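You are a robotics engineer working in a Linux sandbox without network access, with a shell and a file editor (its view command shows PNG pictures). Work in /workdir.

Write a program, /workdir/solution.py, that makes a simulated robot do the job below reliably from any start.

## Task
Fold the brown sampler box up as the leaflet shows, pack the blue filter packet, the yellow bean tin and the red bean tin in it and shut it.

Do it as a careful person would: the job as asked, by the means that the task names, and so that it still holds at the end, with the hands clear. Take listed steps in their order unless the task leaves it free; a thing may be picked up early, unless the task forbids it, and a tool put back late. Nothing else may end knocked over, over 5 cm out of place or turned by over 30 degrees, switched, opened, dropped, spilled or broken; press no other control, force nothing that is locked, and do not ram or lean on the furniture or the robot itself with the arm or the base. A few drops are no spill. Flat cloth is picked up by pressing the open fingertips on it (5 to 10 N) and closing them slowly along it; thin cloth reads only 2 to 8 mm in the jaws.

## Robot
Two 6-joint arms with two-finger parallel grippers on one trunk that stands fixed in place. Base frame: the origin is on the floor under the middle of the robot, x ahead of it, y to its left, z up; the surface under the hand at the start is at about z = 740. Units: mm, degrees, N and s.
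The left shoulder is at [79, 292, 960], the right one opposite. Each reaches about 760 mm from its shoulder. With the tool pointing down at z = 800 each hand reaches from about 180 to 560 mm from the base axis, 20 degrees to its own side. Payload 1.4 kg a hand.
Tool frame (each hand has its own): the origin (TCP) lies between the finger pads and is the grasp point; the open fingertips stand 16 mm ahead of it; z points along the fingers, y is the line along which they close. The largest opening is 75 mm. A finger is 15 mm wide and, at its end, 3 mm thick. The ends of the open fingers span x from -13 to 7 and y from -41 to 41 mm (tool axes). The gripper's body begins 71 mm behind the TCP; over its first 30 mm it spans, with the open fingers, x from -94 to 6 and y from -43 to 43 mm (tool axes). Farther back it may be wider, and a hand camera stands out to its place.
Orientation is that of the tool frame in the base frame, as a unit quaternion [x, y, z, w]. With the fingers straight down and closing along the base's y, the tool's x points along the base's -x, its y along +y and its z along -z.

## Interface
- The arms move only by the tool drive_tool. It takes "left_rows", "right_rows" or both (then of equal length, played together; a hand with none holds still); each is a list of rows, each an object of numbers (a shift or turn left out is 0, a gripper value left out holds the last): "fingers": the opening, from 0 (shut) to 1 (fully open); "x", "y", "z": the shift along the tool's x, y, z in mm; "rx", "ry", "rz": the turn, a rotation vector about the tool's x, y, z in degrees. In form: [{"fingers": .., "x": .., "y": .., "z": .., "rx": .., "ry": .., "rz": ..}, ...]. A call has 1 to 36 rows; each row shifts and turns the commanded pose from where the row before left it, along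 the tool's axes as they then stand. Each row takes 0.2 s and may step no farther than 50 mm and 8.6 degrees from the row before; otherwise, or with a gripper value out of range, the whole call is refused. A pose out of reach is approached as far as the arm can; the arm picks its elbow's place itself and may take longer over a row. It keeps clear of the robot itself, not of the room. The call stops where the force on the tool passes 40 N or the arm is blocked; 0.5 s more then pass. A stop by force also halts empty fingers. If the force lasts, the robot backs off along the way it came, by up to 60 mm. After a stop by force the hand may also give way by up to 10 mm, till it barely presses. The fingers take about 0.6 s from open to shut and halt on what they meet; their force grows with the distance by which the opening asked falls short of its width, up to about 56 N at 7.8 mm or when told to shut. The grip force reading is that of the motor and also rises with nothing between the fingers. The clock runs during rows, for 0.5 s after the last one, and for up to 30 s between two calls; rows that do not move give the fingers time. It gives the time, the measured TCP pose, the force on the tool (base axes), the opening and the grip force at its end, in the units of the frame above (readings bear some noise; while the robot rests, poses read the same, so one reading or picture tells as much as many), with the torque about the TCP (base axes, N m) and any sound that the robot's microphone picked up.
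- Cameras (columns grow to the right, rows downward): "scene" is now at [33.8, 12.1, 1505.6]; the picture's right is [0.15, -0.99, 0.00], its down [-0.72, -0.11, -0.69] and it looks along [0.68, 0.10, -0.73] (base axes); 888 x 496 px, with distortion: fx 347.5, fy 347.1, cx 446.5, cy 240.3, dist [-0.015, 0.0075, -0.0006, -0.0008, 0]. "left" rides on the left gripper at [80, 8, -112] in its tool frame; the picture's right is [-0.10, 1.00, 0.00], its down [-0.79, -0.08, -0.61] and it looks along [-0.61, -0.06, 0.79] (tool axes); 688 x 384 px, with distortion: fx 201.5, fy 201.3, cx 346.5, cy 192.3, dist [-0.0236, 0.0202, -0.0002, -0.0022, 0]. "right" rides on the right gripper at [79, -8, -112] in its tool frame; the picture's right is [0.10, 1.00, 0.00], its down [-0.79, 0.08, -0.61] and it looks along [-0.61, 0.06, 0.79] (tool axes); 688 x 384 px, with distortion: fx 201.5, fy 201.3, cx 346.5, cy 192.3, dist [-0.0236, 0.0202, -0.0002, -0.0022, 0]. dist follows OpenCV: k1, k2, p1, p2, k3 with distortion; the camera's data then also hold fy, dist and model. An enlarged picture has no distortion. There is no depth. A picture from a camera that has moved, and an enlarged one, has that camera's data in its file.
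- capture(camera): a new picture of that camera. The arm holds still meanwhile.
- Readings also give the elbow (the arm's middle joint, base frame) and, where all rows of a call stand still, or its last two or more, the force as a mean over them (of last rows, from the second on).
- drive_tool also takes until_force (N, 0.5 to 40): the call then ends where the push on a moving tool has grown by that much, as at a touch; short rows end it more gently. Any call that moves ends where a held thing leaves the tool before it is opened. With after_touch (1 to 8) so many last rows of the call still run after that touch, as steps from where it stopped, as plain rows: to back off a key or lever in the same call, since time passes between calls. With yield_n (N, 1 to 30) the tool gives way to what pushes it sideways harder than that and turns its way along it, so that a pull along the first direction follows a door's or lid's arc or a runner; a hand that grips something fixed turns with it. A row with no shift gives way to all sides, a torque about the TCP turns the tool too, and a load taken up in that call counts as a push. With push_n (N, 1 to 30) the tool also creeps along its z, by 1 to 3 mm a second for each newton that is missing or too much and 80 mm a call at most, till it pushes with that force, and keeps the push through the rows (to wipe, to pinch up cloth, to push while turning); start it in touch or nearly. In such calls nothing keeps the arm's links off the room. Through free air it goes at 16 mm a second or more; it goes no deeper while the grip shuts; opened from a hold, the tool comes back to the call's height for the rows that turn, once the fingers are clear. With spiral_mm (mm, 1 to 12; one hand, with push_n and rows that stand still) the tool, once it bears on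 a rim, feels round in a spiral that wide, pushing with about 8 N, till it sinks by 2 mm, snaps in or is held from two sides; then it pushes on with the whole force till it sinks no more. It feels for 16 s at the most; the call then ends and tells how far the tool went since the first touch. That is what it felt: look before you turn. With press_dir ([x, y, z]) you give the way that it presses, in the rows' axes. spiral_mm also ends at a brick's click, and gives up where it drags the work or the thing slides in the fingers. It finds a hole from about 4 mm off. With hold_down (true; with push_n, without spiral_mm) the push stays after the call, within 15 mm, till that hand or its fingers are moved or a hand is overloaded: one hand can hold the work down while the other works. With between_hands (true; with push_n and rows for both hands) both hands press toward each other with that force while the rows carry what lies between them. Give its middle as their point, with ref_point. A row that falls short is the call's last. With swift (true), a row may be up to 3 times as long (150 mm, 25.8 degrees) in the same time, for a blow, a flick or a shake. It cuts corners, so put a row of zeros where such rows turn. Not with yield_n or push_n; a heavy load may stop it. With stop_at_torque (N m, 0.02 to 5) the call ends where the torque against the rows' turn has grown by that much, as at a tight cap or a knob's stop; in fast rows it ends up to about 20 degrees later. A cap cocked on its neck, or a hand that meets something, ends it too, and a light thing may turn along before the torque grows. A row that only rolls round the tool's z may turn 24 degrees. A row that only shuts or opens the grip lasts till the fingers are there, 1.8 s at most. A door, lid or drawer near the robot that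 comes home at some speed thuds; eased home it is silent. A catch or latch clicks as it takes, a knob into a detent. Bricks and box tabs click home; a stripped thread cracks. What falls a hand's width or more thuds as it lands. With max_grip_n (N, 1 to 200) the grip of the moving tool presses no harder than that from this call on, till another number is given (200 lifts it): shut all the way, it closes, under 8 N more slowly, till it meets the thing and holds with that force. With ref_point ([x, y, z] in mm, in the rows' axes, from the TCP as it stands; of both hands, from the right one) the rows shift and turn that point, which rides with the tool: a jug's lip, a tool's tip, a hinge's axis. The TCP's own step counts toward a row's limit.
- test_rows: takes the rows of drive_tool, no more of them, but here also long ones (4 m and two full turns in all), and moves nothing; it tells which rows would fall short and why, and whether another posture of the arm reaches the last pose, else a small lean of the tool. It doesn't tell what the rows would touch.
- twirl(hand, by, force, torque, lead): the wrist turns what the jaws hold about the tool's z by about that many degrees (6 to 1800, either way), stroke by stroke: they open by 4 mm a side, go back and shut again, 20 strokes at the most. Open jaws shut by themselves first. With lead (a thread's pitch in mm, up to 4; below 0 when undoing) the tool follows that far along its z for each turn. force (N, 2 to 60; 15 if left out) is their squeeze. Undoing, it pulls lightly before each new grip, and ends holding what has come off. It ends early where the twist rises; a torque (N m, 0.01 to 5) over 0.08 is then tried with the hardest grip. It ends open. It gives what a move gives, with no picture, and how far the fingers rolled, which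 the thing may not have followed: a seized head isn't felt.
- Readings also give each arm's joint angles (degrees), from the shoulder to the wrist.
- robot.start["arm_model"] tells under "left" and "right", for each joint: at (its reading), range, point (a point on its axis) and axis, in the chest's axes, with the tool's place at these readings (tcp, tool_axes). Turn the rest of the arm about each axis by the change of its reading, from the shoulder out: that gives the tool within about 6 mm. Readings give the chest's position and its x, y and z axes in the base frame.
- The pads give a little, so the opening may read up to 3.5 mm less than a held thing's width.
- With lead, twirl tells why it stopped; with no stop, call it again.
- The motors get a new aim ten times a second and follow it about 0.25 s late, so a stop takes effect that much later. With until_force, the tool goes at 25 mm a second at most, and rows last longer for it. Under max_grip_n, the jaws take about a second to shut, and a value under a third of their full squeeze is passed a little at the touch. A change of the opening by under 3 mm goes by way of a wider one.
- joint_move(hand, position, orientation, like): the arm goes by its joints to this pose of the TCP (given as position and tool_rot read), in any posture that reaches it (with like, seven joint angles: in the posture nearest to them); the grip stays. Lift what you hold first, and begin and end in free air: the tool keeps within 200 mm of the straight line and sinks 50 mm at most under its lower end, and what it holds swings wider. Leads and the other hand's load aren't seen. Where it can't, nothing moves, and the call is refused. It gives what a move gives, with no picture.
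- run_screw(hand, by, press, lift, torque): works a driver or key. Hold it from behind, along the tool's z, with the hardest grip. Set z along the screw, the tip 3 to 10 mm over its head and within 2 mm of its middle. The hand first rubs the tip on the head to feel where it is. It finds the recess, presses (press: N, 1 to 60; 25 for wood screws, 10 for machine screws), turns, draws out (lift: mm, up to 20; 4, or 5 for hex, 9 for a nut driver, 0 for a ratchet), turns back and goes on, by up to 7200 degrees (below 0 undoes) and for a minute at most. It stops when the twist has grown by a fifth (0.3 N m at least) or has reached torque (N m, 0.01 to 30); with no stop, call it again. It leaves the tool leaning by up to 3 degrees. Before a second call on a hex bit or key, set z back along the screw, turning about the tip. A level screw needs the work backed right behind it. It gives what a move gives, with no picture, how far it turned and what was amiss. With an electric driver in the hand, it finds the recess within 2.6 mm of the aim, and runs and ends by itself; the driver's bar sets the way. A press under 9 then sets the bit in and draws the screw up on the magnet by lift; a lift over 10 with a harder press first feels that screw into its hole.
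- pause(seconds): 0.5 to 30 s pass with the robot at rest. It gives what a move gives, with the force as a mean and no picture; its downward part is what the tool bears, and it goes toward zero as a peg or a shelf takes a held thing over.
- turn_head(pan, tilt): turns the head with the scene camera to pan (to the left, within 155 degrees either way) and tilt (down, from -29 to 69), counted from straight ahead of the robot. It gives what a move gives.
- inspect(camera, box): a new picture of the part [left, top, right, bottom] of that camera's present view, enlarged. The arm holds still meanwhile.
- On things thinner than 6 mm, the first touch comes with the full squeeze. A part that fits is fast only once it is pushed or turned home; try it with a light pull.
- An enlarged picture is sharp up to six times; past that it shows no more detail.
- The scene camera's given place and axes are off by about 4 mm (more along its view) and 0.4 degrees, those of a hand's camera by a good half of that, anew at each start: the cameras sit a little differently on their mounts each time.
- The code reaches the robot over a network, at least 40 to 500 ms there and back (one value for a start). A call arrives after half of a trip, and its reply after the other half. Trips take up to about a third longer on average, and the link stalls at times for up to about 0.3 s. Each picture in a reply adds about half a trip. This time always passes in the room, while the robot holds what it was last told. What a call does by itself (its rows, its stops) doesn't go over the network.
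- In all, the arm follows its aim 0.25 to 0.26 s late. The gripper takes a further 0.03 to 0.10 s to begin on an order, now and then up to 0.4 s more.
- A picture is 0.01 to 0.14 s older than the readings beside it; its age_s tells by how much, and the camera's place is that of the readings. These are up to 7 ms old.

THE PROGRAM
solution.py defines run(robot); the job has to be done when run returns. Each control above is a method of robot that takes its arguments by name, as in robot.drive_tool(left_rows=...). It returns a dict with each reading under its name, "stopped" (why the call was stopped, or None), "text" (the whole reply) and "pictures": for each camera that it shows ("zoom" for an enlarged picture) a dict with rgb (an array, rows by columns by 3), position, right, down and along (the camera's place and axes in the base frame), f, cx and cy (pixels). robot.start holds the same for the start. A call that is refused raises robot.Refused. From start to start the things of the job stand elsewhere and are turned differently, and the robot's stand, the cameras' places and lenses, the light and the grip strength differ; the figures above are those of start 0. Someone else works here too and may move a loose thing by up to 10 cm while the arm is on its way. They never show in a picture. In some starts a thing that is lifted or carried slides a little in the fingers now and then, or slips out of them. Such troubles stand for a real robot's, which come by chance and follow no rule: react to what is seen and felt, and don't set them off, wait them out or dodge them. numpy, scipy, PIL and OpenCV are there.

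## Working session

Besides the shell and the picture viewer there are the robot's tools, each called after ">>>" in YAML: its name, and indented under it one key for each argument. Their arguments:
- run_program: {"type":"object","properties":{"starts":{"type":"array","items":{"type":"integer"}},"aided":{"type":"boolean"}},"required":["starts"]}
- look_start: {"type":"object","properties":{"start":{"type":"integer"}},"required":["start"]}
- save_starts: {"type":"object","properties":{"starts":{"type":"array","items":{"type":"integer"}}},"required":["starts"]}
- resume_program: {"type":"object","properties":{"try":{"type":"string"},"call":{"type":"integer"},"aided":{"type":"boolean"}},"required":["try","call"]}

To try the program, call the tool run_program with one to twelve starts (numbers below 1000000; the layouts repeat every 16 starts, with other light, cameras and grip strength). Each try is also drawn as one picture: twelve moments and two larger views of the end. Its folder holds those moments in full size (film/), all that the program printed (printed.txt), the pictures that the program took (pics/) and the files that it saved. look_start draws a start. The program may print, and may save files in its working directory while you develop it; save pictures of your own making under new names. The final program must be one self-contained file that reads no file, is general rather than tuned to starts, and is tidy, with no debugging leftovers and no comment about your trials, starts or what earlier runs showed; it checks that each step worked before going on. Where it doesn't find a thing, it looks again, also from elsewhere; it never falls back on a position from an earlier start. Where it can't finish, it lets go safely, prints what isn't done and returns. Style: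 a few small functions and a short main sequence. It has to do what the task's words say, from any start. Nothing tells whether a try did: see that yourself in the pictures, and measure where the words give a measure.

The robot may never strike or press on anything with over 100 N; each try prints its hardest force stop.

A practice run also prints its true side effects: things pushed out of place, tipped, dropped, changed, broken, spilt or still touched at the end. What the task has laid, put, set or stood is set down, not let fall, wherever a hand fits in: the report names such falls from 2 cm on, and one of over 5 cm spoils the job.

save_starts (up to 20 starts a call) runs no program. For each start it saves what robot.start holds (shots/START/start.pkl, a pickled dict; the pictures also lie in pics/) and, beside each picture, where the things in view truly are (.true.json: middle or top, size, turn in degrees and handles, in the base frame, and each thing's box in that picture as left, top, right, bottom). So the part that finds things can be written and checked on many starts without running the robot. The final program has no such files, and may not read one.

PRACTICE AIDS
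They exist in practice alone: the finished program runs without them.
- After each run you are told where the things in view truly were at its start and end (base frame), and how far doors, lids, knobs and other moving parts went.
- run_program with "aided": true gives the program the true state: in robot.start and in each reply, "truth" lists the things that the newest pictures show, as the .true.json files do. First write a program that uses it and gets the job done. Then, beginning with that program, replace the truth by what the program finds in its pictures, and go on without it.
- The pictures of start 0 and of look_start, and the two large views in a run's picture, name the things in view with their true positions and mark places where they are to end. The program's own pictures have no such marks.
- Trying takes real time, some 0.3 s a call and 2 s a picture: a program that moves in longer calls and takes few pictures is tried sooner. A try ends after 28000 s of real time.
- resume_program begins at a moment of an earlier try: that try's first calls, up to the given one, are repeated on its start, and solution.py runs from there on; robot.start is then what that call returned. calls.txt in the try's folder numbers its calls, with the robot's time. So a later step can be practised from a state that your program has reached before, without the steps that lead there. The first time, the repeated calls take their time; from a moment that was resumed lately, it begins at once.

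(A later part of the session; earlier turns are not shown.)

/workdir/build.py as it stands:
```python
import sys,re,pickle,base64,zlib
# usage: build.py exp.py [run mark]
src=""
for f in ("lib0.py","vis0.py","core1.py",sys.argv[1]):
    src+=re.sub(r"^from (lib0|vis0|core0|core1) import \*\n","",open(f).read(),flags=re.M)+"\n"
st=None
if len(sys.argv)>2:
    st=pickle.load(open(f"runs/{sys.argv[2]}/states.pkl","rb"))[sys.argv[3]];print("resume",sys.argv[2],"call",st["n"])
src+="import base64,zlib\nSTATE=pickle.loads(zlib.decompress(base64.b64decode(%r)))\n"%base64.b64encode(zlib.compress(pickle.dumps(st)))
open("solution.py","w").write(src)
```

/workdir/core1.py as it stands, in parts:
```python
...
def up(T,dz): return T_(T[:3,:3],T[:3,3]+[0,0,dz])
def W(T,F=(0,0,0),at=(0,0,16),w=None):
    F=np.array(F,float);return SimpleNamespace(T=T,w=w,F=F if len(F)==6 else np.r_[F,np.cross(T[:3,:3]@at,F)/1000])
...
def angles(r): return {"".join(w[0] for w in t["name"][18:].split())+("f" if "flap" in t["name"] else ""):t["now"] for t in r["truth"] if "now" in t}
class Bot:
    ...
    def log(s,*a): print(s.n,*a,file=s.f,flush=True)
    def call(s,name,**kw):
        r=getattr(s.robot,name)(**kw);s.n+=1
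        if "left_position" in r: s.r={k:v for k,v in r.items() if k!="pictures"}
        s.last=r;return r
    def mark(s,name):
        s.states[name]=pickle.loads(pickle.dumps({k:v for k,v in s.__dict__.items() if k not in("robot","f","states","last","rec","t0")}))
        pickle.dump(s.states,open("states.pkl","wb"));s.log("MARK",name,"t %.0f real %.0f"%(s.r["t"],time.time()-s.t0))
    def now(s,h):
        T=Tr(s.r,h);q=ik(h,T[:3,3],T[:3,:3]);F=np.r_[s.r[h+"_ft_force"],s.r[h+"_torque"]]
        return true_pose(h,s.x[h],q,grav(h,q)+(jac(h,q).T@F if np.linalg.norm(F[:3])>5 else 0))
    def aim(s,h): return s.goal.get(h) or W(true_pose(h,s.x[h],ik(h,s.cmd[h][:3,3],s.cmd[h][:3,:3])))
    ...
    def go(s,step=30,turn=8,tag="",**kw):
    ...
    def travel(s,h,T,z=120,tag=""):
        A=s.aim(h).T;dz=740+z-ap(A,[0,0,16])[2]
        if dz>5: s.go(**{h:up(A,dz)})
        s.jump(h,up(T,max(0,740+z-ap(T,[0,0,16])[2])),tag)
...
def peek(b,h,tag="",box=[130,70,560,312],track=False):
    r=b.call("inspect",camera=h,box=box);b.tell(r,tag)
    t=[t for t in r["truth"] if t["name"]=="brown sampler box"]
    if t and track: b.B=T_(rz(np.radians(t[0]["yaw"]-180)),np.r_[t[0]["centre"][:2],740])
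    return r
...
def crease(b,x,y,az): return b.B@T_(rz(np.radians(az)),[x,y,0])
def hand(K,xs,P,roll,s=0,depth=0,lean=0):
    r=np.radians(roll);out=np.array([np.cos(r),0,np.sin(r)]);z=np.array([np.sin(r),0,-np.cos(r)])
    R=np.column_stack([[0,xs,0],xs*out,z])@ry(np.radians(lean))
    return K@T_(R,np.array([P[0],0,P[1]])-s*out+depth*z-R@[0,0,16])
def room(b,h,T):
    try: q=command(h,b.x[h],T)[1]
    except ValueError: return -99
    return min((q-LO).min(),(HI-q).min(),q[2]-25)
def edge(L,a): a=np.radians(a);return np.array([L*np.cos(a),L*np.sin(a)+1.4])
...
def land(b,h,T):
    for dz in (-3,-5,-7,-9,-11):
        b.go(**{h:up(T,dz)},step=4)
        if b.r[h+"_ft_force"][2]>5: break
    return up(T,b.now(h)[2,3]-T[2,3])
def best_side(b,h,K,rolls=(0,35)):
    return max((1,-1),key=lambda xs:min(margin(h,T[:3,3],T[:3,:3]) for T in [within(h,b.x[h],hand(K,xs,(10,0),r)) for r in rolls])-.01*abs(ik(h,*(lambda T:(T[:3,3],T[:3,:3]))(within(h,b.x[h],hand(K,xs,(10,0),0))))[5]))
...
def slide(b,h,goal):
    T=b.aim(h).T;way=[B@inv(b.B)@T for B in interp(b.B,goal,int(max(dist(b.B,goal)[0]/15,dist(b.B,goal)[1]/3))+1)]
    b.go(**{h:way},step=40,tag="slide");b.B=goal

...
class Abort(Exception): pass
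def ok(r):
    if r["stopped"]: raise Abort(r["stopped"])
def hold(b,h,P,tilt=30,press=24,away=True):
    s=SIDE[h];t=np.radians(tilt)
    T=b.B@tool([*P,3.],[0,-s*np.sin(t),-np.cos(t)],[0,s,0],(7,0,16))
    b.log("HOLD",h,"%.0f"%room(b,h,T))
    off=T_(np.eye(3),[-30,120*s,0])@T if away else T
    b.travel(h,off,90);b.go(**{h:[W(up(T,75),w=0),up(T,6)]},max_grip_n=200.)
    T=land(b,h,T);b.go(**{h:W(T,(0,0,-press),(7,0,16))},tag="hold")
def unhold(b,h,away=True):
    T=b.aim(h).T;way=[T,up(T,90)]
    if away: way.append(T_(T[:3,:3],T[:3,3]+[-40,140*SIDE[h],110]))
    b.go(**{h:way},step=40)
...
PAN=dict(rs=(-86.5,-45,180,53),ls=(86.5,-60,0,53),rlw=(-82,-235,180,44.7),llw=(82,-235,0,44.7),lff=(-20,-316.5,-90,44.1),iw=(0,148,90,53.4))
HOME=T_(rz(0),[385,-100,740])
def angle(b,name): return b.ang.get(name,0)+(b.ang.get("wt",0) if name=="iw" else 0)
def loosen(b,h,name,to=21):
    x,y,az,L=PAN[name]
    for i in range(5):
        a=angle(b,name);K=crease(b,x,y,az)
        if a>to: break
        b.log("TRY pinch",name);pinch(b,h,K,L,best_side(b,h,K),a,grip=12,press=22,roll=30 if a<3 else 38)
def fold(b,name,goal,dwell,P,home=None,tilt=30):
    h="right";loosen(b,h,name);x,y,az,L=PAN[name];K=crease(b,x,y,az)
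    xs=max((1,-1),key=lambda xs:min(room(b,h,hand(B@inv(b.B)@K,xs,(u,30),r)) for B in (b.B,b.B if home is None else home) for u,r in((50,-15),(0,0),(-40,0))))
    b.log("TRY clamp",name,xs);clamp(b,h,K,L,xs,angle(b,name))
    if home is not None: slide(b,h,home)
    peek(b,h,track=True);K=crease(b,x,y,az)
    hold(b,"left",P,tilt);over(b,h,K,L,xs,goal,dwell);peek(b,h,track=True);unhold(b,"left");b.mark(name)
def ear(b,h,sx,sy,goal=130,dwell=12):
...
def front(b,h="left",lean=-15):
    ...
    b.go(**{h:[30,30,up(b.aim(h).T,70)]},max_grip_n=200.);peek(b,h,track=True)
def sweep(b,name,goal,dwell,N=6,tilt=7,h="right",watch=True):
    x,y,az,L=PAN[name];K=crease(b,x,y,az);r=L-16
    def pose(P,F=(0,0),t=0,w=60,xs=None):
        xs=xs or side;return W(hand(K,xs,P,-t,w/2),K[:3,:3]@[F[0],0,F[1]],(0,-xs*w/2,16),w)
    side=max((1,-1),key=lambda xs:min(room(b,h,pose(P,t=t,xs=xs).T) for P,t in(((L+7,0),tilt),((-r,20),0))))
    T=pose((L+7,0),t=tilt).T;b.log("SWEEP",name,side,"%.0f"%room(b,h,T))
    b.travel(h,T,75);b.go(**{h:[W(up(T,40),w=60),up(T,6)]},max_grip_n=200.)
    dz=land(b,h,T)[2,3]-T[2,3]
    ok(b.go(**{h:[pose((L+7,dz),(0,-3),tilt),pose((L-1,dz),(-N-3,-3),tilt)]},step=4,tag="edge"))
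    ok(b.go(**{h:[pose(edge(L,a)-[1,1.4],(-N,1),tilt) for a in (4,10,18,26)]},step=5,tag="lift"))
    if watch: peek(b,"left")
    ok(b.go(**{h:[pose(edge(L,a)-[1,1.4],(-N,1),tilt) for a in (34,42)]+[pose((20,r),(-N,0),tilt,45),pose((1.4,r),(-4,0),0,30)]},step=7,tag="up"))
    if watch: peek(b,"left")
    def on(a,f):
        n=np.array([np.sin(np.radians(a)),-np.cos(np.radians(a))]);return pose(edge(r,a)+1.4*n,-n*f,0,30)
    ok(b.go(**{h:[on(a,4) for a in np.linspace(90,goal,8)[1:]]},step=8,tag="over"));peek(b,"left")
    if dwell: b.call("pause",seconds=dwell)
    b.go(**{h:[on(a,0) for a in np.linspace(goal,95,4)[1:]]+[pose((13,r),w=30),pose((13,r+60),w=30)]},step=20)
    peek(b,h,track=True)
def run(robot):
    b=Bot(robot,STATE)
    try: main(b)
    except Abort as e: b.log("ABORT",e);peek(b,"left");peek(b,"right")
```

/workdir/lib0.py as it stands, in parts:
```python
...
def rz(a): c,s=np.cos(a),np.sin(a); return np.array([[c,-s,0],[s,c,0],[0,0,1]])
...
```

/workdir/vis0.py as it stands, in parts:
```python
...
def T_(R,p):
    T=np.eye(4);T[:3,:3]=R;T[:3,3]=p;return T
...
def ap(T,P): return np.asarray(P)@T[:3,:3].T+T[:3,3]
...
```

>>> resume_program:
  try: "006_start6"
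  call: 48
  aided: true

```text
start 6: the program ran to its end; ended at 211 s after 83 calls; force stops 2, the hardest at 45 N; side effects: none; picture: runs/033_start6/film.png
truly, at the start (base frame, mm): brown sampler box middle [429.0, -128.0, 741.0], turned 177.0 degrees; blue filter packet middle [647.0, -15.0, 749.0], turned -3.0 degrees; brown sampler box inside top [429.0, -130.0, 743.0], turned 177.0 degrees; yellow bean tin middle [262.0, 92.0, 750.0], turned 103.0 degrees; red bean tin middle [657.0, 79.0, 750.0], turned -140.0 degrees; brown sampler box right side middle [316.0, -122.0, 741.0], turned to 0.0 degrees (shut 90.0, open 0.0); brown sampler box right back ear middle [310.0, -239.0, 741.0], turned to 0.0 degrees (shut 90.0, open 0.0); brown sampler box back wall middle [423.0, -246.0, 741.0], turned to -0.0 degrees (shut 90.0, open 0.0); brown sampler box right front ear middle [323.0, -5.0, 741.0], turned to -0.0 degrees (shut 90.0, open 0.0); brown sampler box front wall middle [436.0, -10.0, 741.0], turned to -0.0 degrees (shut 90.0, open 0.0); brown sampler box left side middle [542.0, -135.0, 741.0], turned to 0.0 degrees (shut 90.0, open 0.0); brown sampler box left back ear middle [535.0, -252.0, 741.0], turned to 0.0 degrees (shut 90.0, open 0.0); brown sampler box right lid wing middle [313.0, -357.0, 741.0], turned to 0.0 degrees (shut 90.0, open 0.0); brown sampler box inner wall middle [439.0, 49.0, 741.0], turned to -0.0 degrees (shut 90.0, open 0.0); brown sampler box wall top middle [438.0, 20.0, 741.0], turned to -0.0 degrees (shut 90.0, open 0.0); brown sampler box lid middle [416.0, -359.0, 741.0], turned to 0.0 degrees (shut 90.0, open 0.0)
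truly, at the end (base frame, mm): brown sampler box middle [486.0, -135.0, 742.0], turned 175.0 degrees; blue filter packet middle [660.0, -16.0, 749.0], turned 3.0 degrees; brown sampler box inside top [486.0, -136.0, 743.0], turned 175.0 degrees; yellow bean tin middle [262.0, 92.0, 750.0], turned 103.0 degrees; red bean tin middle [657.0, 79.0, 750.0], turned -140.0 degrees; brown sampler box front wall middle [497.0, -17.0, 742.0], turned to 0.3 degrees (shut 90.0, open 0.0); brown sampler box right side middle [374.0, -125.0, 743.0], turned to 3.0 degrees (shut 90.0, open 0.0); brown sampler box right back ear middle [364.0, -242.0, 743.0], turned to -0.1 degrees (shut 90.0, open 0.0); brown sampler box wall top middle [499.0, 13.0, 742.0], turned to -0.0 degrees (shut 90.0, open 0.0); brown sampler box inner wall middle [502.0, 42.0, 742.0], turned to -0.0 degrees (shut 90.0, open 0.0); brown sampler box left front ear middle [609.0, -27.0, 742.0], turned to 0.4 degrees (shut 90.0, open 0.0); brown sampler box left side middle [599.0, -144.0, 742.0], turned to 0.8 degrees (shut 90.0, open 0.0); brown sampler box right front ear middle [384.0, -8.0, 743.0], turned to 0.0 degrees (shut 90.0, open 0.0); brown sampler box back wall middle [476.0, -252.0, 742.0], turned to -0.1 degrees (shut 90.0, open 0.0); brown sampler box right lid wing middle [364.0, -359.0, 742.0], turned to 0.2 degrees (shut 90.0, open 0.0); brown sampler box left back ear middle [589.0, -261.0, 742.0], turned to 0.3 degrees (shut 90.0, open 0.0)
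truly, parts that move: brown sampler box right side turns from 90 (shut) to 0 (open) degrees: 0 at the start, 0 to 17.5 on the way, 3 at the end; brown sampler box right back ear turns from 90 (shut) to 0 (open) degrees: 0 at the start, -0.1 to 0 on the way, -0.1 at the end; brown sampler box back wall turns from 90 (shut) to 0 (open) degrees: -0 at the start, -0.5 to 0.1 on the way, -0.1 at the end; brown sampler box right front ear turns from 90 (shut) to 0 (open) degrees: -0 at the start, -0 to -0 on the way, 0 at the end; brown sampler box front wall turns from 90 (shut) to 0 (open) degrees: -0 at the start, -0 to 0.5 on the way, 0.3 at the end; brown sampler box left side turns from 90 (shut) to 0 (open) degrees: 0 at the start, 0 to 2.5 on the way, 0.8 at the end; brown sampler box left back ear turns from 90 (shut) to 0 (open) degrees: 0 at the start, -0.6 to 0.8 on the way, 0.3 at the end; brown sampler box right lid wing turns from 90 (shut) to 0 (open) degrees: 0 at the start, 0 to 0.2 on the way, 0.2 at the end
```

```bash
cd /workdir && cut -c1-200 $(ls -d runs/* | tail -1)/log.txt
```

```text
49 HOLD left 33
57 hold l tip [44.4 45.5  1.6] e [-0.6  1.   1.6] 0.4 F [ 0  1 27] w 0.0 g 40.5 
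58 TRIAL 6 3 75 1 8 0 0
61 edge r tip [-99.9 -51.4  -0.8] e [ 2.2 -1.4 -1.2] 0.4 F [-11  -2   5] w 75.1 g 0.3 
62 lift r tip [-75.6 -41.3  18.4] e [24.4  8.7  3.3] 5.8 F [ 1  1 -3] w 75.1 g 0.1 
63    SEE   | [ 0.8 -0.5  1. ] 0 0
64 TRIAL 2 3 75 1 5 0 0
68 edge r tip [-100.9  -50.2   -0.2] e [ 1.1 -0.2 -0.1] 0.4 F [-5 -2  3] w 75.1 g 0.2 
69 lift r tip [-92.7 -47.1  13.6] e [ 7.3  2.9 -0.9] 1.9 F [ 0  1 -2] w 75.1 g 0.1 
70    SEE  rs=1.3 | [0. 0. 1.] 0 0
71 TRIAL 15 3 75 2 10 0 0
75 edge r tip [-87.7 -57.    1.6] e [14.4 -7.   1.1] 4.0 F [-13  -6   2] w 75.1 g 0.4 
76 lift r tip [-85.8 -56.8  16.4] e [14.2 -6.8  1.3] 4.2 F [-10  -3  -5] w 75.1 g 0.1 
77    SEE  rs=17.5 | [10.  -0.5  1. ] 2 0
78 TRIAL 6 3 75 40 8 0 0
82 edge r tip [-99.7 -51.4  -0.6] e [ 2.3 -1.4 -0.4] 0.6 F [-12  -2   8] w 75.1 g 0.2 
83 lift r tip [-98.3 -51.7  11.4] e [ 1.7 -1.7 -3. ] 0.6 F [-5 -2 -5] w 75.1 g 0.7 
84    SEE  rs=15.5 | [ 0. -0.  1.] 0 0
85 TRIAL 6 25 30 1 10 0 0
88 edge r tip [-133.   -52.1    5.8] e [-7.1 -2.1 -0.9] 1.8 F [-19   1  19] w 31.1 g 3.8 
89 lift r tip [-105.3  -43.    29.4] e [18.5  7.   8.1] 4.7 F [ 0 -1 -1] w 30.4 g 0.1 
90    SEE  rs=2.4 | [ 0. -0.  1.] 0 0
91 TRIAL 6 45 20 1 10 0 0
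92    TEXT ["right hand out of reach, approached as far as the arm can: row 5 (row 5: the arm would meet the robot's body; short by 13.0 mm and 0.0 degrees)"]
92 ! r tip [-141.9  -50.8   24.9] e [0. 0. 0.] 0.0 F [ 0 -1  3] w 20.3 g 0.1 
93    TEXT ["right hand out of reach, approached as far as the arm can: row 2 (row 2: the arm would meet the robot's body; short by 4.0 mm and 0.0 degrees)"]
93 ! r tip [-141.8  -50.9   23.7] e [0. 0. 0.] 0.0 F [ 0  1 -1] w 20.3 g 0.1 
94    TEXT ["right hand out of reach, approached as far as the arm can: row 1 (row 1: the arm would meet the robot's body; short by 4.0 mm and 0.0 degrees)"]
94 ! r tip [-141.8  -50.9   23.7] e [0. 0. 0.] 0.0 F [ 1  0 -1] w 20.3 g 0.1 
95    TEXT ["right hand out of reach, approached as far as the arm can: row 1 (row 1: the arm would meet the robot's body; short by 5.0 mm and 0.0 degrees)"]
95 ! r tip [-141.8  -50.9   23.7] e [0. 0. 0.] 0.0 F [1 1 0] w 20.3 g 0.1 
96    TEXT ["right hand out of reach, approached as far as the arm can: row 1 (row 1: the arm would meet the robot's body; short by 3.0 mm and 0.0 degrees)"]
96 ! r tip [-141.8  -50.9   23.7] e [0. 0. 0.] 0.0 F [ 1  1 -1] w 20.3 g 0.1 
97    TEXT ["right hand out of reach, approached as far as the arm can: row 1 (row 1: the arm would meet the robot's body; short by 4.0 mm and 0.0 degrees)"]
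97 ! r tip [-141.8  -50.9   23.7] e [0. 0. 0.] 0.0 F [ 0  0 -1] w 20.3 g 0.0 
98    TEXT ["right hand out of reach, approached as far as the arm can: row 1 (row 1: the arm would meet the robot's body; short by 9.0 mm and 3.0 degrees)"]
98 edge! r tip [-141.8  -51.    23.7] e [0. 0. 0.] 0.0 F [1 1 0] w 20.3 g 0.1 
99 lift r tip [-120.7  -44.8   46.7] e [9.7 5.2 8.3] 3.6 F [-1 -1  0] w 20.3 g 0.1 
100    SEE  rs=2.4 | [ 0. -0.  1.] 0 0
101 TRIAL 15 35 20 4 20 0 0
104 edge! r tip [-134.3  -51.2    7.2] e [0. 0. 0.] 0.0 F [ 1  1 -1] w 20.2 g 0.2 stopped in row 9 (right hand): the force on the tool passed 
105 lift r tip [-98.4 -35.5  43.8] e [30.8 14.5 22.7] 9.1 F [ 0  1 -2] w 20.2 g 0.1 
106    SEE  rs=1.9 | [ 4.  -0.9  1. ] 0 0
107 TRIAL 6 3 75 1 8 -25 0
110 edge r tip [-99.1 -55.4   1.1] e [ 2.9 -5.4 -1. ] 1.3 F [-9 -1  1] w 74.9 g 0.2 
111 lift r tip [-96.1 -53.3  13.4] e [ 3.9 -3.3 -3.3] 1.3 F [-4 -1 -4] w 74.9 g 0.7 
112    SEE  rs=11.9 | [4.  0.1 2. ] 0 0
113 TRIAL 6 3 75 1 8 12 0
116 edge r tip [-100.5  -49.5    1.3] e [ 1.6  0.5 -0.7] 1.1 F [-12  -2   8] w 74.9 g 0.7 
117 lift r tip [-98.6 -50.1  12.7] e [ 1.4 -0.1 -4. ] 0.5 F [-5 -1 -4] w 74.9 g 0.3 
118    SEE  lbe=0.8 ls=0.7 rs=12.3 | [-0.  0.  3.] 0 1
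119 TRIAL 10 15 50 1 10 -25 0
122 edge! r tip [-122.6  -51.7    7.2] e [0. 0. 0.] 0.0 F [ 0 -1 10] w 49.9 g 0.1 stopped in row 5 (right hand): the force on the tool passed 
123 lift r tip [-84.7 -49.8  31.5] e [28.6  0.2 10.5] 7.3 F [-1 -1 -4] w 50.6 g 2.1 
124    SEE  ls=2.5 rs=11.8 | [28.  -0.5  6. ] -1 3
125 TRIAL 10 0 75 2 15 0 0
128 edge r tip [-92.5 -50.7  -2.1] e [ 9.5 -0.7 -2.5] 2.6 F [-18  -3   8] w 75.3 g 0.5 
129 lift r tip [-90.1 -48.   13.2] e [ 9.8  2.  -1.7] 2.7 F [-8  0 -4] w 75.3 g 0.2 
130    SEE  ls=0.8 rs=15.1 | [10.1 -1.6  3. ] -3 1
```

```bash
cd /workdir && cat > e14.py <<'EOF'
def trial(b,N,tilt,step,press,lean=0,roll=0,w=75,h="right",xs=1):
    x,y,az,L=PAN["rs"];K=crease(b,x,y,az)
    def pose(P,F=(0,0),t=tilt): return W(hand(K,xs,P,-t,w/2,0,lean),K[:3,:3]@[F[0],0,F[1]],(0,-xs*w/2,16))
    T=pose((L+6,0)).T
    b.go(**{h:[up(b.aim(h).T,8),W(up(T,16),w=w),up(T,4)]})
    dz=land(b,h,T)[2,3]-T[2,3]
    b.go(**{h:[pose((L+6,dz),(0,-press)),pose((L,dz),(-N-press*.6,-press))]},step=4);F=b.r["right_ft_force"]
    b.go(**{h:[pose((L,dz),(-N,0))]+[pose(edge(L,a)-[0,1.4-dz],(-N,0),tilt-roll*a/9) for a in (4.5,9)]},step=step)
    e=ap(b.now(h),[0,0,16])-ap(b.aim(h).T,[0,0,16])
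    r=b.call("inspect",camera="left",box=[130,70,560,312]);t=[t for t in r["truth"] if t["name"]=="brown sampler box"][0]
    b.B=T_(rz(np.radians(t["yaw"]-180)),np.r_[t["centre"][:2],740])
    b.log("TRIAL N",N,"tilt",tilt,"step",step,"press",press,"lean",lean,"roll",roll,"| dz %.1f"%dz,F,e,"rs",angles(r).get("rs"))
    b.go(**{h:[pose(edge(L,9),(0,0)),pose(edge(L,9)+[10,3],(0,0))]})
def main(b):
    b.go(right=75);PAN["rs"]=(-86.5,-50,180,53)
    hold(b,"left",(45,50),38,away=False,press=26)
    K=crease(b,-86.5,-50,180);b.travel("right",hand(K,1,(60,20),0,37),75)
    for v in ((6,3,40,8),(3,3,40,5),(10,3,40,8),(6,3,1,8),(3,3,1,5),(6,3,40,8,0,6),(6,3,2,8,0,6),(6,3,40,8,-25),(6,3,40,8,12),(6,3,2,8,-10),(6,7,40,8),(3,7,40,5),(6,2,40,8),(6,4.5,40,8),(6,3,40,14),(6,3,40,8),(3,3,40,5),(4,3,2,5,0,6)):
        trial(b,*v)
EOF
python3 build.py e14.py 006_start6 cal
```

```text
resume 006_start6 call 48
```

>>> resume_program:
  try: "006_start6"
  call: 48
  aided: true

```text
start 6: the program ran to its end; ended at 228 s after 124 calls; force stops 0; side effects: sampler is still touched; picture: runs/034_start6/film.png
truly, at the start (base frame, mm): brown sampler box middle [429.0, -128.0, 741.0], turned 177.0 degrees; blue filter packet middle [647.0, -15.0, 749.0], turned -3.0 degrees; brown sampler box inside top [429.0, -130.0, 743.0], turned 177.0 degrees; yellow bean tin middle [262.0, 92.0, 750.0], turned 103.0 degrees; red bean tin middle [657.0, 79.0, 750.0], turned -140.0 degrees; brown sampler box right side middle [316.0, -122.0, 741.0], turned to 0.0 degrees (shut 90.0, open 0.0); brown sampler box right back ear middle [310.0, -239.0, 741.0], turned to 0.0 degrees (shut 90.0, open 0.0); brown sampler box back wall middle [423.0, -246.0, 741.0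], turned to -0.0 degrees (shut 90.0, open 0.0); brown sampler box right front ear middle [323.0, -5.0, 741.0], turned to -0.0 degrees (shut 90.0, open 0.0); brown sampler box front wall middle [436.0, -10.0, 741.0], turned to -0.0 degrees (shut 90.0, open 0.0); brown sampler box left side middle [542.0, -135.0, 741.0], turned to 0.0 degrees (shut 90.0, open 0.0); brown sampler box left back ear middle [535.0, -252.0, 741.0], turned to 0.0 degrees (shut 90.0, open 0.0); brown sampler box right lid wing middle [313.0, -357.0, 741.0], turned to 0.0 degrees (shut 90.0, open 0.0); brown sampler box inner wall middle [439.0, 49.0, 741.0], turned to -0.0 degrees (shut 90.0, open 0.0); brown sampler box wall top middle [438.0, 20.0, 741.0], turned to -0.0 degrees (shut 90.0, open 0.0); brown sampler box lid middle [416.0, -359.0, 741.0], turned to 0.0 degrees (shut 90.0, open 0.0)
truly, at the end (base frame, mm): brown sampler box middle [435.0, -132.0, 741.0], turned 179.0 degrees; blue filter packet middle [647.0, -15.0, 749.0], turned -3.0 degrees; brown sampler box inside top [435.0, -133.0, 743.0], turned 179.0 degrees; yellow bean tin middle [262.0, 92.0, 750.0], turned 103.0 degrees; red bean tin middle [657.0, 79.0, 750.0], turned -140.0 degrees; brown sampler box right side middle [322.0, -130.0, 742.0], turned to 0.7 degrees (shut 90.0, open 0.0); brown sampler box right back ear middle [321.0, -248.0, 742.0], turned to 0.0 degrees (shut 90.0, open 0.0); brown sampler box front wall middle [437.0, -13.0, 742.0], turned to 0.1 degrees (shut 90.0, open 0.0); brown sampler box left side middle [548.0, -133.0, 742.0], turned to 0.1 degrees (shut 90.0, open 0.0); brown sampler box left front ear middle [550.0, -16.0, 742.0], turned to 0.0 degrees (shut 90.0, open 0.0);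 brown sampler box wall top middle [437.0, 16.0, 742.0], turned to -0.0 degrees (shut 90.0, open 0.0); brown sampler box inner wall middle [437.0, 46.0, 742.0], turned to -0.0 degrees (shut 90.0, open 0.0); brown sampler box back wall middle [434.0, -250.0, 742.0], turned to 0.0 degrees (shut 90.0, open 0.0); brown sampler box right front ear middle [324.0, -13.0, 742.0], turned to -0.0 degrees (shut 90.0, open 0.0); brown sampler box right lid wing middle [330.0, -365.0, 742.0], turned to 0.0 degrees (shut 90.0, open 0.0); brown sampler box left back ear middle [547.0, -251.0, 742.0], turned to 0.1 degrees (shut 90.0, open 0.0)
truly, parts that move: brown sampler box right side turns from 90 (shut) to 0 (open) degrees: 0 at the start, 0 to 9.5 on the way, 0.7 at the end; brown sampler box right back ear turns from 90 (shut) to 0 (open) degrees: 0 at the start, 0 to 0 on the way, 0 at the end; brown sampler box back wall turns from 90 (shut) to 0 (open) degrees: -0 at the start, -0 to 0.1 on the way, 0 at the end; brown sampler box right front ear turns from 90 (shut) to 0 (open) degrees: -0 at the start, -0 to -0 on the way, -0 at the end; brown sampler box front wall turns from 90 (shut) to 0 (open) degrees: -0 at the start, -0 to 0.1 on the way, 0.1 at the end; brown sampler box left side turns from 90 (shut) to 0 (open) degrees: 0 at the start, 0 to 0.1 on the way, 0.1 at the end; brown sampler box left back ear turns from 90 (shut) to 0 (open) degrees: 0 at the start, 0 to 0.1 on the way, 0.1 at the end; brown sampler box right lid wing turns from 90 (shut) to 0 (open) degrees: 0 at the start, 0 to 0 on the way, 0 at the end
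```

```bash
cd /workdir && cut -c1-200 $(ls -d runs/* | tail -1)/log.txt
```

```text
49 HOLD left 33
57 hold l tip [42.4 45.4 -1. ] e [-2.6  0.9 -2.2] 0.6 F [-2  1 26] w 0.0 g 40.1 
64 TRIAL N 6 tilt 3 step 40 press 8 lean 0 roll 0 | dz -1.9 [-8.8, -0.2, 6.1] [ 1.9 -0.9 -2.2] rs 6.8
71 TRIAL N 3 tilt 3 step 40 press 5 lean 0 roll 0 | dz -2.0 [-6.3, -2.7, 2.9] [7.9 1.8 0. ] rs 0.9
77 TRIAL N 10 tilt 3 step 40 press 8 lean 0 roll 0 | dz -1.6 [-13.3, -2.6, 4.1] [ 3.4 -1.9 -1.7] rs 8.1
84 TRIAL N 6 tilt 3 step 1 press 8 lean 0 roll 0 | dz -1.4 [-8.0, -1.5, 6.2] [ 1.9 -0.8 -2.7] rs 6.7
91 TRIAL N 3 tilt 3 step 1 press 5 lean 0 roll 0 | dz -1.7 [-6.3, -2.8, 1.1] [ 7.   1.4 -1.3] rs 0.8
97 TRIAL N 6 tilt 3 step 40 press 8 lean 0 roll 6 | dz -1.1 [-9.8, -1.7, 8.4] [ 1.7 -3.1 -1.9] rs 9.5
104 TRIAL N 6 tilt 3 step 2 press 8 lean 0 roll 6 | dz -1.7 [-11.8, -0.4, 10.7] [ 0.8 -3.3 -1.4] rs 8.7
110 TRIAL N 6 tilt 3 step 40 press 8 lean -25 roll 0 | dz 0.9 [-5.8, -0.3, 9.4] [ 1.3 -3.7 -3.8] rs 6.7
116 TRIAL N 6 tilt 3 step 40 press 8 lean 12 roll 0 | dz 0.4 [-11.1, -2.0, 8.4] [ 2.1 -0.8 -3.7] rs 5.8
122 TRIAL N 6 tilt 3 step 2 press 8 lean -10 roll 0 | dz -0.4 [-9.1, -1.4, 3.9] [26.   5.6  2.1] rs 0.7
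128 TRIAL N 6 tilt 7 step 40 press 8 lean 0 roll 0 | dz -1.4 [-7.9, 1.7, 9.7] [ 2.1 -1.  -3.7] rs 6.0
134 TRIAL N 3 tilt 7 step 40 press 5 lean 0 roll 0 | dz -1.2 [-4.3, 3.2, 9.3] [ 6.2  0.5 -2. ] rs 0.8
140 TRIAL N 6 tilt 2 step 40 press 8 lean 0 roll 0 | dz -1.9 [-12.5, -1.3, 11.6] [ 2.  -1.8 -3.7] rs 5.8
146 TRIAL N 6 tilt 4.5 step 40 press 8 lean 0 roll 0 | dz -1.8 [-7.7, 2.0, 9.5] [ 1.9 -2.5 -4.2] rs 5.1
152 TRIAL N 6 tilt 3 step 40 press 14 lean 0 roll 0 | dz -2.2 [-17.7, 0.0, 18.1] [ 2.4 -1.3 -3.4] rs 5.6
159 TRIAL N 6 tilt 3 step 40 press 8 lean 0 roll 0 | dz -1.5 [-11.4, -2.5, 10.1] [ 2.  -2.  -3.6] rs 6.0
165 TRIAL N 3 tilt 3 step 40 press 5 lean 0 roll 0 | dz -2.0 [-11.5, 0.9, 14.2] [ 2.7 -0.4 -3.5] rs 4.0
171 TRIAL N 4 tilt 3 step 2 press 5 lean 0 roll 6 | dz -1.8 [-13.0, 1.4, 14.0] [ 0.8 -1.8 -2.7] rs 7.1
```

```bash
cd /workdir && python3 - <<'EOF'
s=open('core1.py').read()
i=s.index("def sweep(");j=s.index("def run(robot):")
s=s[:i]+'''def sweep(b,name,goal,dwell,N=8,h="right",watch=True,lean=0):
    x,y,az,L=PAN[name];K=crease(b,x,y,az);r=L-16;other="left" if h=="right" else "right"
    def pose(P,F=(0,0),t=0,w=75,xs=None):
        xs=xs or side;return W(hand(K,xs,P,-t,w/2,0,lean),K[:3,:3]@[F[0],0,F[1]],(0,-xs*w/2,16),w)
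    side=max((1,-1),key=lambda xs:min(room(b,h,pose(P,t=t,xs=xs).T) for P,t in(((L+7,0),3),((-r,20),0))))
    T=pose((L+7,0),t=3).T;b.log("SWEEP",name,side,"%.0f"%room(b,h,T))
    b.travel(h,T,75)
    for i in range(4):
        b.go(**{h:[W(up(T,40),w=75),up(T,5)]},max_grip_n=200.)
        dz=land(b,h,T)[2,3]-T[2,3]
        ok(b.go(**{h:[pose((L+7,dz),(0,-12),3),pose((L,dz),(-N-7,-12),3)]},step=4,tag="edge"))
        ok(b.go(**{h:[pose((L,dz),(-N,0),3)]+[pose(edge(L,a)-[0,1.4-dz],(-N,1),t) for a,t in ((4.5,0),(9,-3),(16,-2))]},tag="lift"))
        if np.linalg.norm(ap(b.now(h),[0,0,16])-ap(b.aim(h).T,[0,0,16]))<14: break
    else: raise Abort("no lift")
    ok(b.go(**{h:[pose(edge(L,a)-[0,1.4],(-N,2),t,w) for a,t,w in ((23,2,75),(30,6,75),(37,10,75),(44,10,75))]},tag="lift2"))
    if watch: peek(b,other)
    if goal<90:
        ok(b.go(**{h:[pose((L*np.cos(np.radians(goal)),r),(-3,0),10,60)]},step=7,tag="up"));peek(b,other)
        b.go(**{h:[pose((L,r),t=5,w=60),pose((L,r+50),t=5,w=60)]});return peek(b,h,track=True)
    ok(b.go(**{h:[pose((24,r),(-N,0),8,62),pose((12,r),(-5,0),4,46),pose((1.4,r),(-4,0),0,30)]},step=7,tag="up"))
    if watch: peek(b,other)
    def on(a,f):
        n=np.array([np.sin(np.radians(a)),-np.cos(np.radians(a))]);return pose(edge(r,a)+1.4*n,-n*f,0,30)
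    ok(b.go(**{h:[on(a,4) for a in np.linspace(90,goal,8)[1:]]},step=8,tag="over"));peek(b,other)
    if dwell: b.call("pause",seconds=dwell)
    b.go(**{h:[on(a,0) for a in np.linspace(goal,95,4)[1:]]+[pose((13,r),w=30),pose((13,r+60),w=30)]},step=20)
    peek(b,h,track=True)
def shift(b,name,goal,h="right"):
    x,y,az,L=PAN[name];K=crease(b,x,y,az);xs=best_side(b,h,K);T=hand(K,xs,(0,L-22),0)
    b.travel(h,T,80);b.go(**{h:[W(up(T,40),w=30),T,0]},max_grip_n=200.);b.go(**{h:up(T,2)},tag="clamp")
    slide(b,h,goal);b.go(**{h:[20,20,up(b.aim(h).T,50)]});peek(b,h,track=True)
'''+s[j:]
open('core1.py','w').write(s)
EOF
cat > e12.py <<'EOF'
def main(b):
    b.go(right=75);PAN["rs"]=(-86.5,-50,180,53)
    hold(b,"left",(45,50),38,away=False,press=26)
    sweep(b,"rs",150,16)
    if b.ang["rs"]<70: return
    unhold(b,"left");shift(b,"rs",HOME);b.mark("rs")
    hold(b,"left",(-35,55),35,press=26)
    sweep(b,"ls",150,16);unhold(b,"left");b.mark("ls")
    if min(b.ang["rs"],b.ang["ls"])<80: return
    hold(b,"right",(0,-45),away=False);b.mark("held")
    ear(b,"left",1,1)
    ear(b,"left",-1,1);b.mark("ears")
    if min(b.ang["rfe"],b.ang["lfe"])<55: return
    sweep(b,"iw",70,0,N=6,h="left",lean=-10);b.mark("iw")
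    if angle(b,"iw")<15: return
    front(b);b.mark("front")
EOF
python3 build.py e12.py 006_start6 cal
```

```text
resume 006_start6 call 48
```

>>> resume_program:
  try: "006_start6"
  call: 48
  aided: true

```text
start 6: the program ran to its end; ended at 122 s after 23 calls; force stops 0; side effects: sampler is still touched; picture: runs/035_start6/film.png
truly, at the start (base frame, mm): brown sampler box middle [429.0, -128.0, 741.0], turned 177.0 degrees; blue filter packet middle [647.0, -15.0, 749.0], turned -3.0 degrees; brown sampler box inside top [429.0, -130.0, 743.0], turned 177.0 degrees; yellow bean tin middle [262.0, 92.0, 750.0], turned 103.0 degrees; red bean tin middle [657.0, 79.0, 750.0], turned -140.0 degrees; brown sampler box right side middle [316.0, -122.0, 741.0], turned to 0.0 degrees (shut 90.0, open 0.0); brown sampler box right back ear middle [310.0, -239.0, 741.0], turned to 0.0 degrees (shut 90.0, open 0.0); brown sampler box back wall middle [423.0, -246.0, 741.0], turned to -0.0 degrees (shut 90.0, open 0.0); brown sampler box right front ear middle [323.0, -5.0, 741.0], turned to -0.0 degrees (shut 90.0, open 0.0); brown sampler box front wall middle [436.0, -10.0, 741.0], turned to -0.0 degrees (shut 90.0, open 0.0); brown sampler box left side middle [542.0, -135.0, 741.0], turned to 0.0 degrees (shut 90.0, open 0.0); brown sampler box left back ear middle [535.0, -252.0, 741.0], turned to 0.0 degrees (shut 90.0, open 0.0); brown sampler box right lid wing middle [313.0, -357.0, 741.0], turned to 0.0 degrees (shut 90.0, open 0.0); brown sampler box inner wall middle [439.0, 49.0, 741.0], turned to -0.0 degrees (shut 90.0, open 0.0); brown sampler box wall top middle [438.0, 20.0, 741.0], turned to -0.0 degrees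 (shut 90.0, open 0.0); brown sampler box lid middle [416.0, -359.0, 741.0], turned to 0.0 degrees (shut 90.0, open 0.0)
truly, at the end (base frame, mm): brown sampler box middle [432.0, -130.0, 741.0], turned 178.0 degrees; blue filter packet middle [647.0, -15.0, 749.0], turned -3.0 degrees; brown sampler box inside top [432.0, -132.0, 743.0], turned 178.0 degrees; yellow bean tin middle [262.0, 92.0, 750.0], turned 103.0 degrees; red bean tin middle [657.0, 79.0, 750.0], turned -140.0 degrees; brown sampler box front wall middle [436.0, -12.0, 742.0], turned to 0.0 degrees (shut 90.0, open 0.0); brown sampler box left side middle [545.0, -134.0, 742.0], turned to 0.1 degrees (shut 90.0, open 0.0); brown sampler box left front ear middle [549.0, -17.0, 742.0], turned to 0.0 degrees (shut 90.0, open 0.0); brown sampler box wall top middle [437.0, 18.0, 742.0], turned to -0.0 degrees (shut 90.0, open 0.0); brown sampler box right side middle [319.0, -127.0, 742.0], turned to 0.4 degrees (shut 90.0, open 0.0); brown sampler box inner wall middle [438.0, 47.0, 742.0], turned to -0.0 degrees (shut 90.0, open 0.0); brown sampler box right back ear middle [315.0, -244.0, 742.0], turned to 0.0 degrees (shut 90.0, open 0.0); brown sampler box back wall middle [428.0, -249.0, 741.0], turned to 0.0 degrees (shut 90.0, open 0.0); brown sampler box right front ear middle [323.0, -9.0, 742.0], turned to 0.0 degrees (shut 90.0, open 0.0); brown sampler box left back ear middle [541.0, -252.0, 742.0], turned to 0.0 degrees (shut 90.0, open 0.0); brown sampler box right lid wing middle [321.0, -361.0, 742.0], turned to -0.0 degrees (shut 90.0, open 0.0)
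truly, parts that move: brown sampler box right side turns from 90 (shut) to 0 (open) degrees: 0 at the start, 0 to 15.1 on the way, 0.4 at the end; brown sampler box right back ear turns from 90 (shut) to 0 (open) degrees: 0 at the start, 0 to 0 on the way, 0 at the end; brown sampler box back wall turns from 90 (shut) to 0 (open) degrees: -0 at the start, -0 to -0 on the way, 0 at the end; brown sampler box right front ear turns from 90 (shut) to 0 (open) degrees: -0 at the start, -0 to -0 on the way, 0 at the end; brown sampler box front wall turns from 90 (shut) to 0 (open) degrees: -0 at the start, -0 to -0 on the way, 0 at the end; brown sampler box left side turns from 90 (shut) to 0 (open) degrees: 0 at the start, 0 to 0.1 on the way, 0.1 at the end; brown sampler box left back ear turns from 90 (shut) to 0 (open) degrees: 0 at the start, 0 to 0 on the way, 0 at the end; brown sampler box right lid wing turns from 90 (shut) to 0 (open) degrees: 0 at the start, 0 to 0 on the way, -0 at the end
```

```bash
cd /workdir && cut -c1-200 $(ls -d runs/* | tail -1)/log.txt
```

```text
49 HOLD left 33
57 hold l tip [43.4 45.9 -0.7] e [-1.6  1.4 -1.2] 0.5 F [ 0  1 27] w 0.0 g 40.5 
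57 SWEEP rs 1 49
61 edge r tip [-99.6 -50.   -0.2] e [ 2.4  0.  -0.4] 0.6 F [-11  -3  14] w 75.1 g 0.4 
62 lift r tip [-95.1 -53.9  10.8] e [ 4.9 -3.9 -0.7] 1.7 F [-5 -3 -4] w 75.1 g 0.1 
63 lift2 r tip [-54.6 -39.9  53.2] e [33.1 10.1  9.9] 7.7 F [-1  0 -1] w 75.1 g 0.1 
64    SEE   | [ 2.9 -1.4  1. ] 1 0
65 up r tip [-55.1 -46.3  38.9] e [17.8  3.7  1.9] 4.4 F [-3 -2  0] w 29.9 g 0.1 
66    SEE   | [ 2.9 -1.4  1. ] 1 0
67 over r tip [-32.5 -46.6  19.5] e [ 7.6  3.4 -1.7] 1.9 F [-3 -1  0] w 29.9 g 0.1 
68    SEE   | [ 2.9 -1.4  1. ] 1 0
71    SEE   | [ 2.9 -1.4  1. ] 1 0
```

```bash
cd /workdir && python3 - <<'EOF'
s=open('core1.py').read()
i=s.index("    for i in range(4):\n        b.go(**{h:[W(up(T,40),w=75)");j=s.index("    if watch: peek(b,other)\n    if goal<90")
s=s[:i]+'''    for i in range(5):
        b.go(**{h:[up(b.aim(h).T,5),W(up(T,40),w=75),up(T,5)]},max_grip_n=200.)
        dz=land(b,h,T)[2,3]-T[2,3]
        ok(b.go(**{h:[pose((L+7,dz),(0,-12),3),pose((L,dz),(-N-6,-12),3)]},step=4,tag="edge"))
        ok(b.go(**{h:[pose((L,dz),(-N,0),3)]+[pose(edge(L,a)-[0,1.4-dz],(-N-a/15,1),t) for a,t in ((4.5,1),(9,-1),(16,-2),(23,-3),(30,-4))]},tag="lift"))
        peek(b,other)
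        if np.linalg.norm(ap(b.now(h),[0,0,16])-ap(b.aim(h).T,[0,0,16]))<20: break
    else: raise Abort("no lift")
    ok(b.go(**{h:[pose(edge(L,a)-[0,1.4],(-N,0),t,w) for a,t,w in ((37,-4,75),(44,-4,75))]},tag="lift2"))
'''+s[j:]
s=s.replace("pose((24,r),(-N,0),8,62),pose((12,r),(-5,0),4,46)","pose((24,r),(-N,0),-3,62),pose((12,r),(-5,0),-2,46)").replace("(-3,0),10,60)","(-3,0),-3,60)").replace("def sweep(b,name,goal,dwell,N=8","def sweep(b,name,goal,dwell,N=10")
open('core1.py','w').write(s)
EOF
sed -i 's/N=6,h="left"/N=8,h="left"/' e12.py; python3 build.py e12.py 006_start6 cal
```

```text
resume 006_start6 call 48
```

>>> resume_program:
  try: "006_start6"
  call: 48
  aided: true

```text
start 6: the program ran to its end; ended at 140 s after 36 calls; force stops 0; side effects: sampler is still touched; picture: runs/036_start6/film.png
truly, at the start (base frame, mm): brown sampler box middle [429.0, -128.0, 741.0], turned 177.0 degrees; blue filter packet middle [647.0, -15.0, 749.0], turned -3.0 degrees; brown sampler box inside top [429.0, -130.0, 743.0], turned 177.0 degrees; yellow bean tin middle [262.0, 92.0, 750.0], turned 103.0 degrees; red bean tin middle [657.0, 79.0, 750.0], turned -140.0 degrees; brown sampler box right side middle [316.0, -122.0, 741.0], turned to 0.0 degrees (shut 90.0, open 0.0); brown sampler box right back ear middle [310.0, -239.0, 741.0], turned to 0.0 degrees (shut 90.0, open 0.0); brown sampler box back wall middle [423.0, -246.0, 741.0], turned to -0.0 degrees (shut 90.0, open 0.0); brown sampler box right front ear middle [323.0, -5.0, 741.0], turned to -0.0 degrees (shut 90.0, open 0.0); brown sampler box front wall middle [436.0, -10.0, 741.0], turned to -0.0 degrees (shut 90.0, open 0.0); brown sampler box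 left side middle [542.0, -135.0, 741.0], turned to 0.0 degrees (shut 90.0, open 0.0); brown sampler box left back ear middle [535.0, -252.0, 741.0], turned to 0.0 degrees (shut 90.0, open 0.0); brown sampler box right lid wing middle [313.0, -357.0, 741.0], turned to 0.0 degrees (shut 90.0, open 0.0); brown sampler box inner wall middle [439.0, 49.0, 741.0], turned to -0.0 degrees (shut 90.0, open 0.0); brown sampler box wall top middle [438.0, 20.0, 741.0], turned to -0.0 degrees (shut 90.0, open 0.0); brown sampler box lid middle [416.0, -359.0, 741.0], turned to 0.0 degrees (shut 90.0, open 0.0)
truly, at the end (base frame, mm): brown sampler box middle [435.0, -132.0, 741.0], turned 179.0 degrees; blue filter packet middle [647.0, -15.0, 749.0], turned -3.0 degrees; brown sampler box inside top [435.0, -134.0, 743.0], turned 179.0 degrees; yellow bean tin middle [262.0, 92.0, 750.0], turned 103.0 degrees; red bean tin middle [657.0, 79.0, 750.0], turned -140.0 degrees; brown sampler box front wall middle [436.0, -14.0, 742.0], turned to 0.0 degrees (shut 90.0, open 0.0); brown sampler box left side middle [548.0, -133.0, 742.0], turned to 0.1 degrees (shut 90.0, open 0.0); brown sampler box left front ear middle [549.0, -16.0, 742.0], turned to 0.0 degrees (shut 90.0, open 0.0); brown sampler box right side middle [334.0, -131.0, 764.0], turned to 56.9 degrees (shut 90.0, open 0.0); brown sampler box wall top middle [437.0, 16.0, 742.0], turned to -0.0 degrees (shut 90.0, open 0.0); brown sampler box right back ear middle [333.0, -248.0, 764.0], turned to 0.0 degrees (shut 90.0, open 0.0); brown sampler box inner wall middle [437.0, 46.0, 742.0], turned to -0.0 degrees (shut 90.0, open 0.0); brown sampler box right front ear middle [335.0, -13.0, 764.0], turned to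 0.0 degrees (shut 90.0, open 0.0); brown sampler box back wall middle [434.0, -250.0, 741.0], turned to 0.0 degrees (shut 90.0, open 0.0); brown sampler box left back ear middle [547.0, -251.0, 742.0], turned to 0.1 degrees (shut 90.0, open 0.0); brown sampler box right lid wing middle [330.0, -365.0, 742.0], turned to 0.0 degrees (shut 90.0, open 0.0)
truly, parts that move: brown sampler box right side turns from 90 (shut) to 0 (open) degrees: 0 at the start, 0 to 97.8 on the way, 56.9 at the end; brown sampler box right back ear turns from 90 (shut) to 0 (open) degrees: 0 at the start, 0 to 0 on the way, 0 at the end; brown sampler box back wall turns from 90 (shut) to 0 (open) degrees: -0 at the start, -0 to 0.1 on the way, 0 at the end; brown sampler box right front ear turns from 90 (shut) to 0 (open) degrees: -0 at the start, -0 to -0 on the way, 0 at the end; brown sampler box front wall turns from 90 (shut) to 0 (open) degrees: -0 at the start, -0 to -0 on the way, 0 at the end; brown sampler box left side turns from 90 (shut) to 0 (open) degrees: 0 at the start, 0 to 0.1 on the way, 0.1 at the end; brown sampler box left back ear turns from 90 (shut) to 0 (open) degrees: 0 at the start, 0 to 0.1 on the way, 0.1 at the end; brown sampler box right lid wing turns from 90 (shut) to 0 (open) degrees: 0 at the start, 0 to 0 on the way, 0 at the end
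```

```bash
cd /workdir && cut -c1-200 $(ls -d runs/* | tail -1)/log.txt
```

```text
49 HOLD left 33
57 hold l tip [43.4 45.9 -1. ] e [-1.6  1.4 -1.4] 0.6 F [ 1  0 27] w 0.0 g 40.7 
57 SWEEP rs 1 49
62 edge r tip [-99.4 -50.4  -0.5] e [ 2.6 -0.4 -0.5] 0.7 F [-13  -2   8] w 75.1 g 0.3 
63 lift r tip [-39.5 -35.7  28.2] e [55.5 14.3  6.2] 12.7 F [-3 -2  1] w 75.1 g 0.0 
64    SEE   | [ 3.9 -2.4  1. ] 2 0
67 edge r tip [-94.1 -49.3   0.3] e [7.9 0.7 0.1] 1.9 F [-11  -2   6] w 75.1 g 0.2 
68 lift r tip [-52.1 -38.9  25.7] e [42.9 11.1  3.6] 9.8 F [ 1  0 -2] w 75.1 g 0.1 
69    SEE  rs=7.5 | [ 6.  -3.2  1. ] 2 0
73 edge r tip [-100.5  -51.2   -0.6] e [ 1.6 -1.2 -0.4] 0.9 F [-13  -4  12] w 75.1 g 0.2 
74 lift r tip [-81.  -49.9  24.1] e [14.   0.1  2.3] 3.7 F [-10  -1   1] w 75.1 g 0.2 
75    SEE  rs=39.7 | [ 6.  -3.2  1. ] 2 0
76 lift2 r tip [-73.  -49.4  32.4] e [14.2  0.6 -1.8] 3.9 F [-6 -1 -4] w 75.1 g 0.5 
77    SEE  rs=52.4 | [ 6.  -3.2  1. ] 2 0
78 up r tip [-75.5 -49.6  37.6] e [-2.6  0.4  0.6] 0.9 F [-1  3  3] w 30.6 g 1.7 
79    SEE  rs=75.3 | [ 6.  -3.2  1. ] 2 0
80 over r tip [-60.5 -53.4  20.8] e [-20.4  -3.4  -0.3] 4.3 F [-8 -1  4] w 30.6 g 2.4 
81    SEE  rs=96.7 | [ 6.  -3.2  1. ] 2 0
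84    SEE  rs=56.9 | [ 6.  -3.2  1. ] 2 0
```

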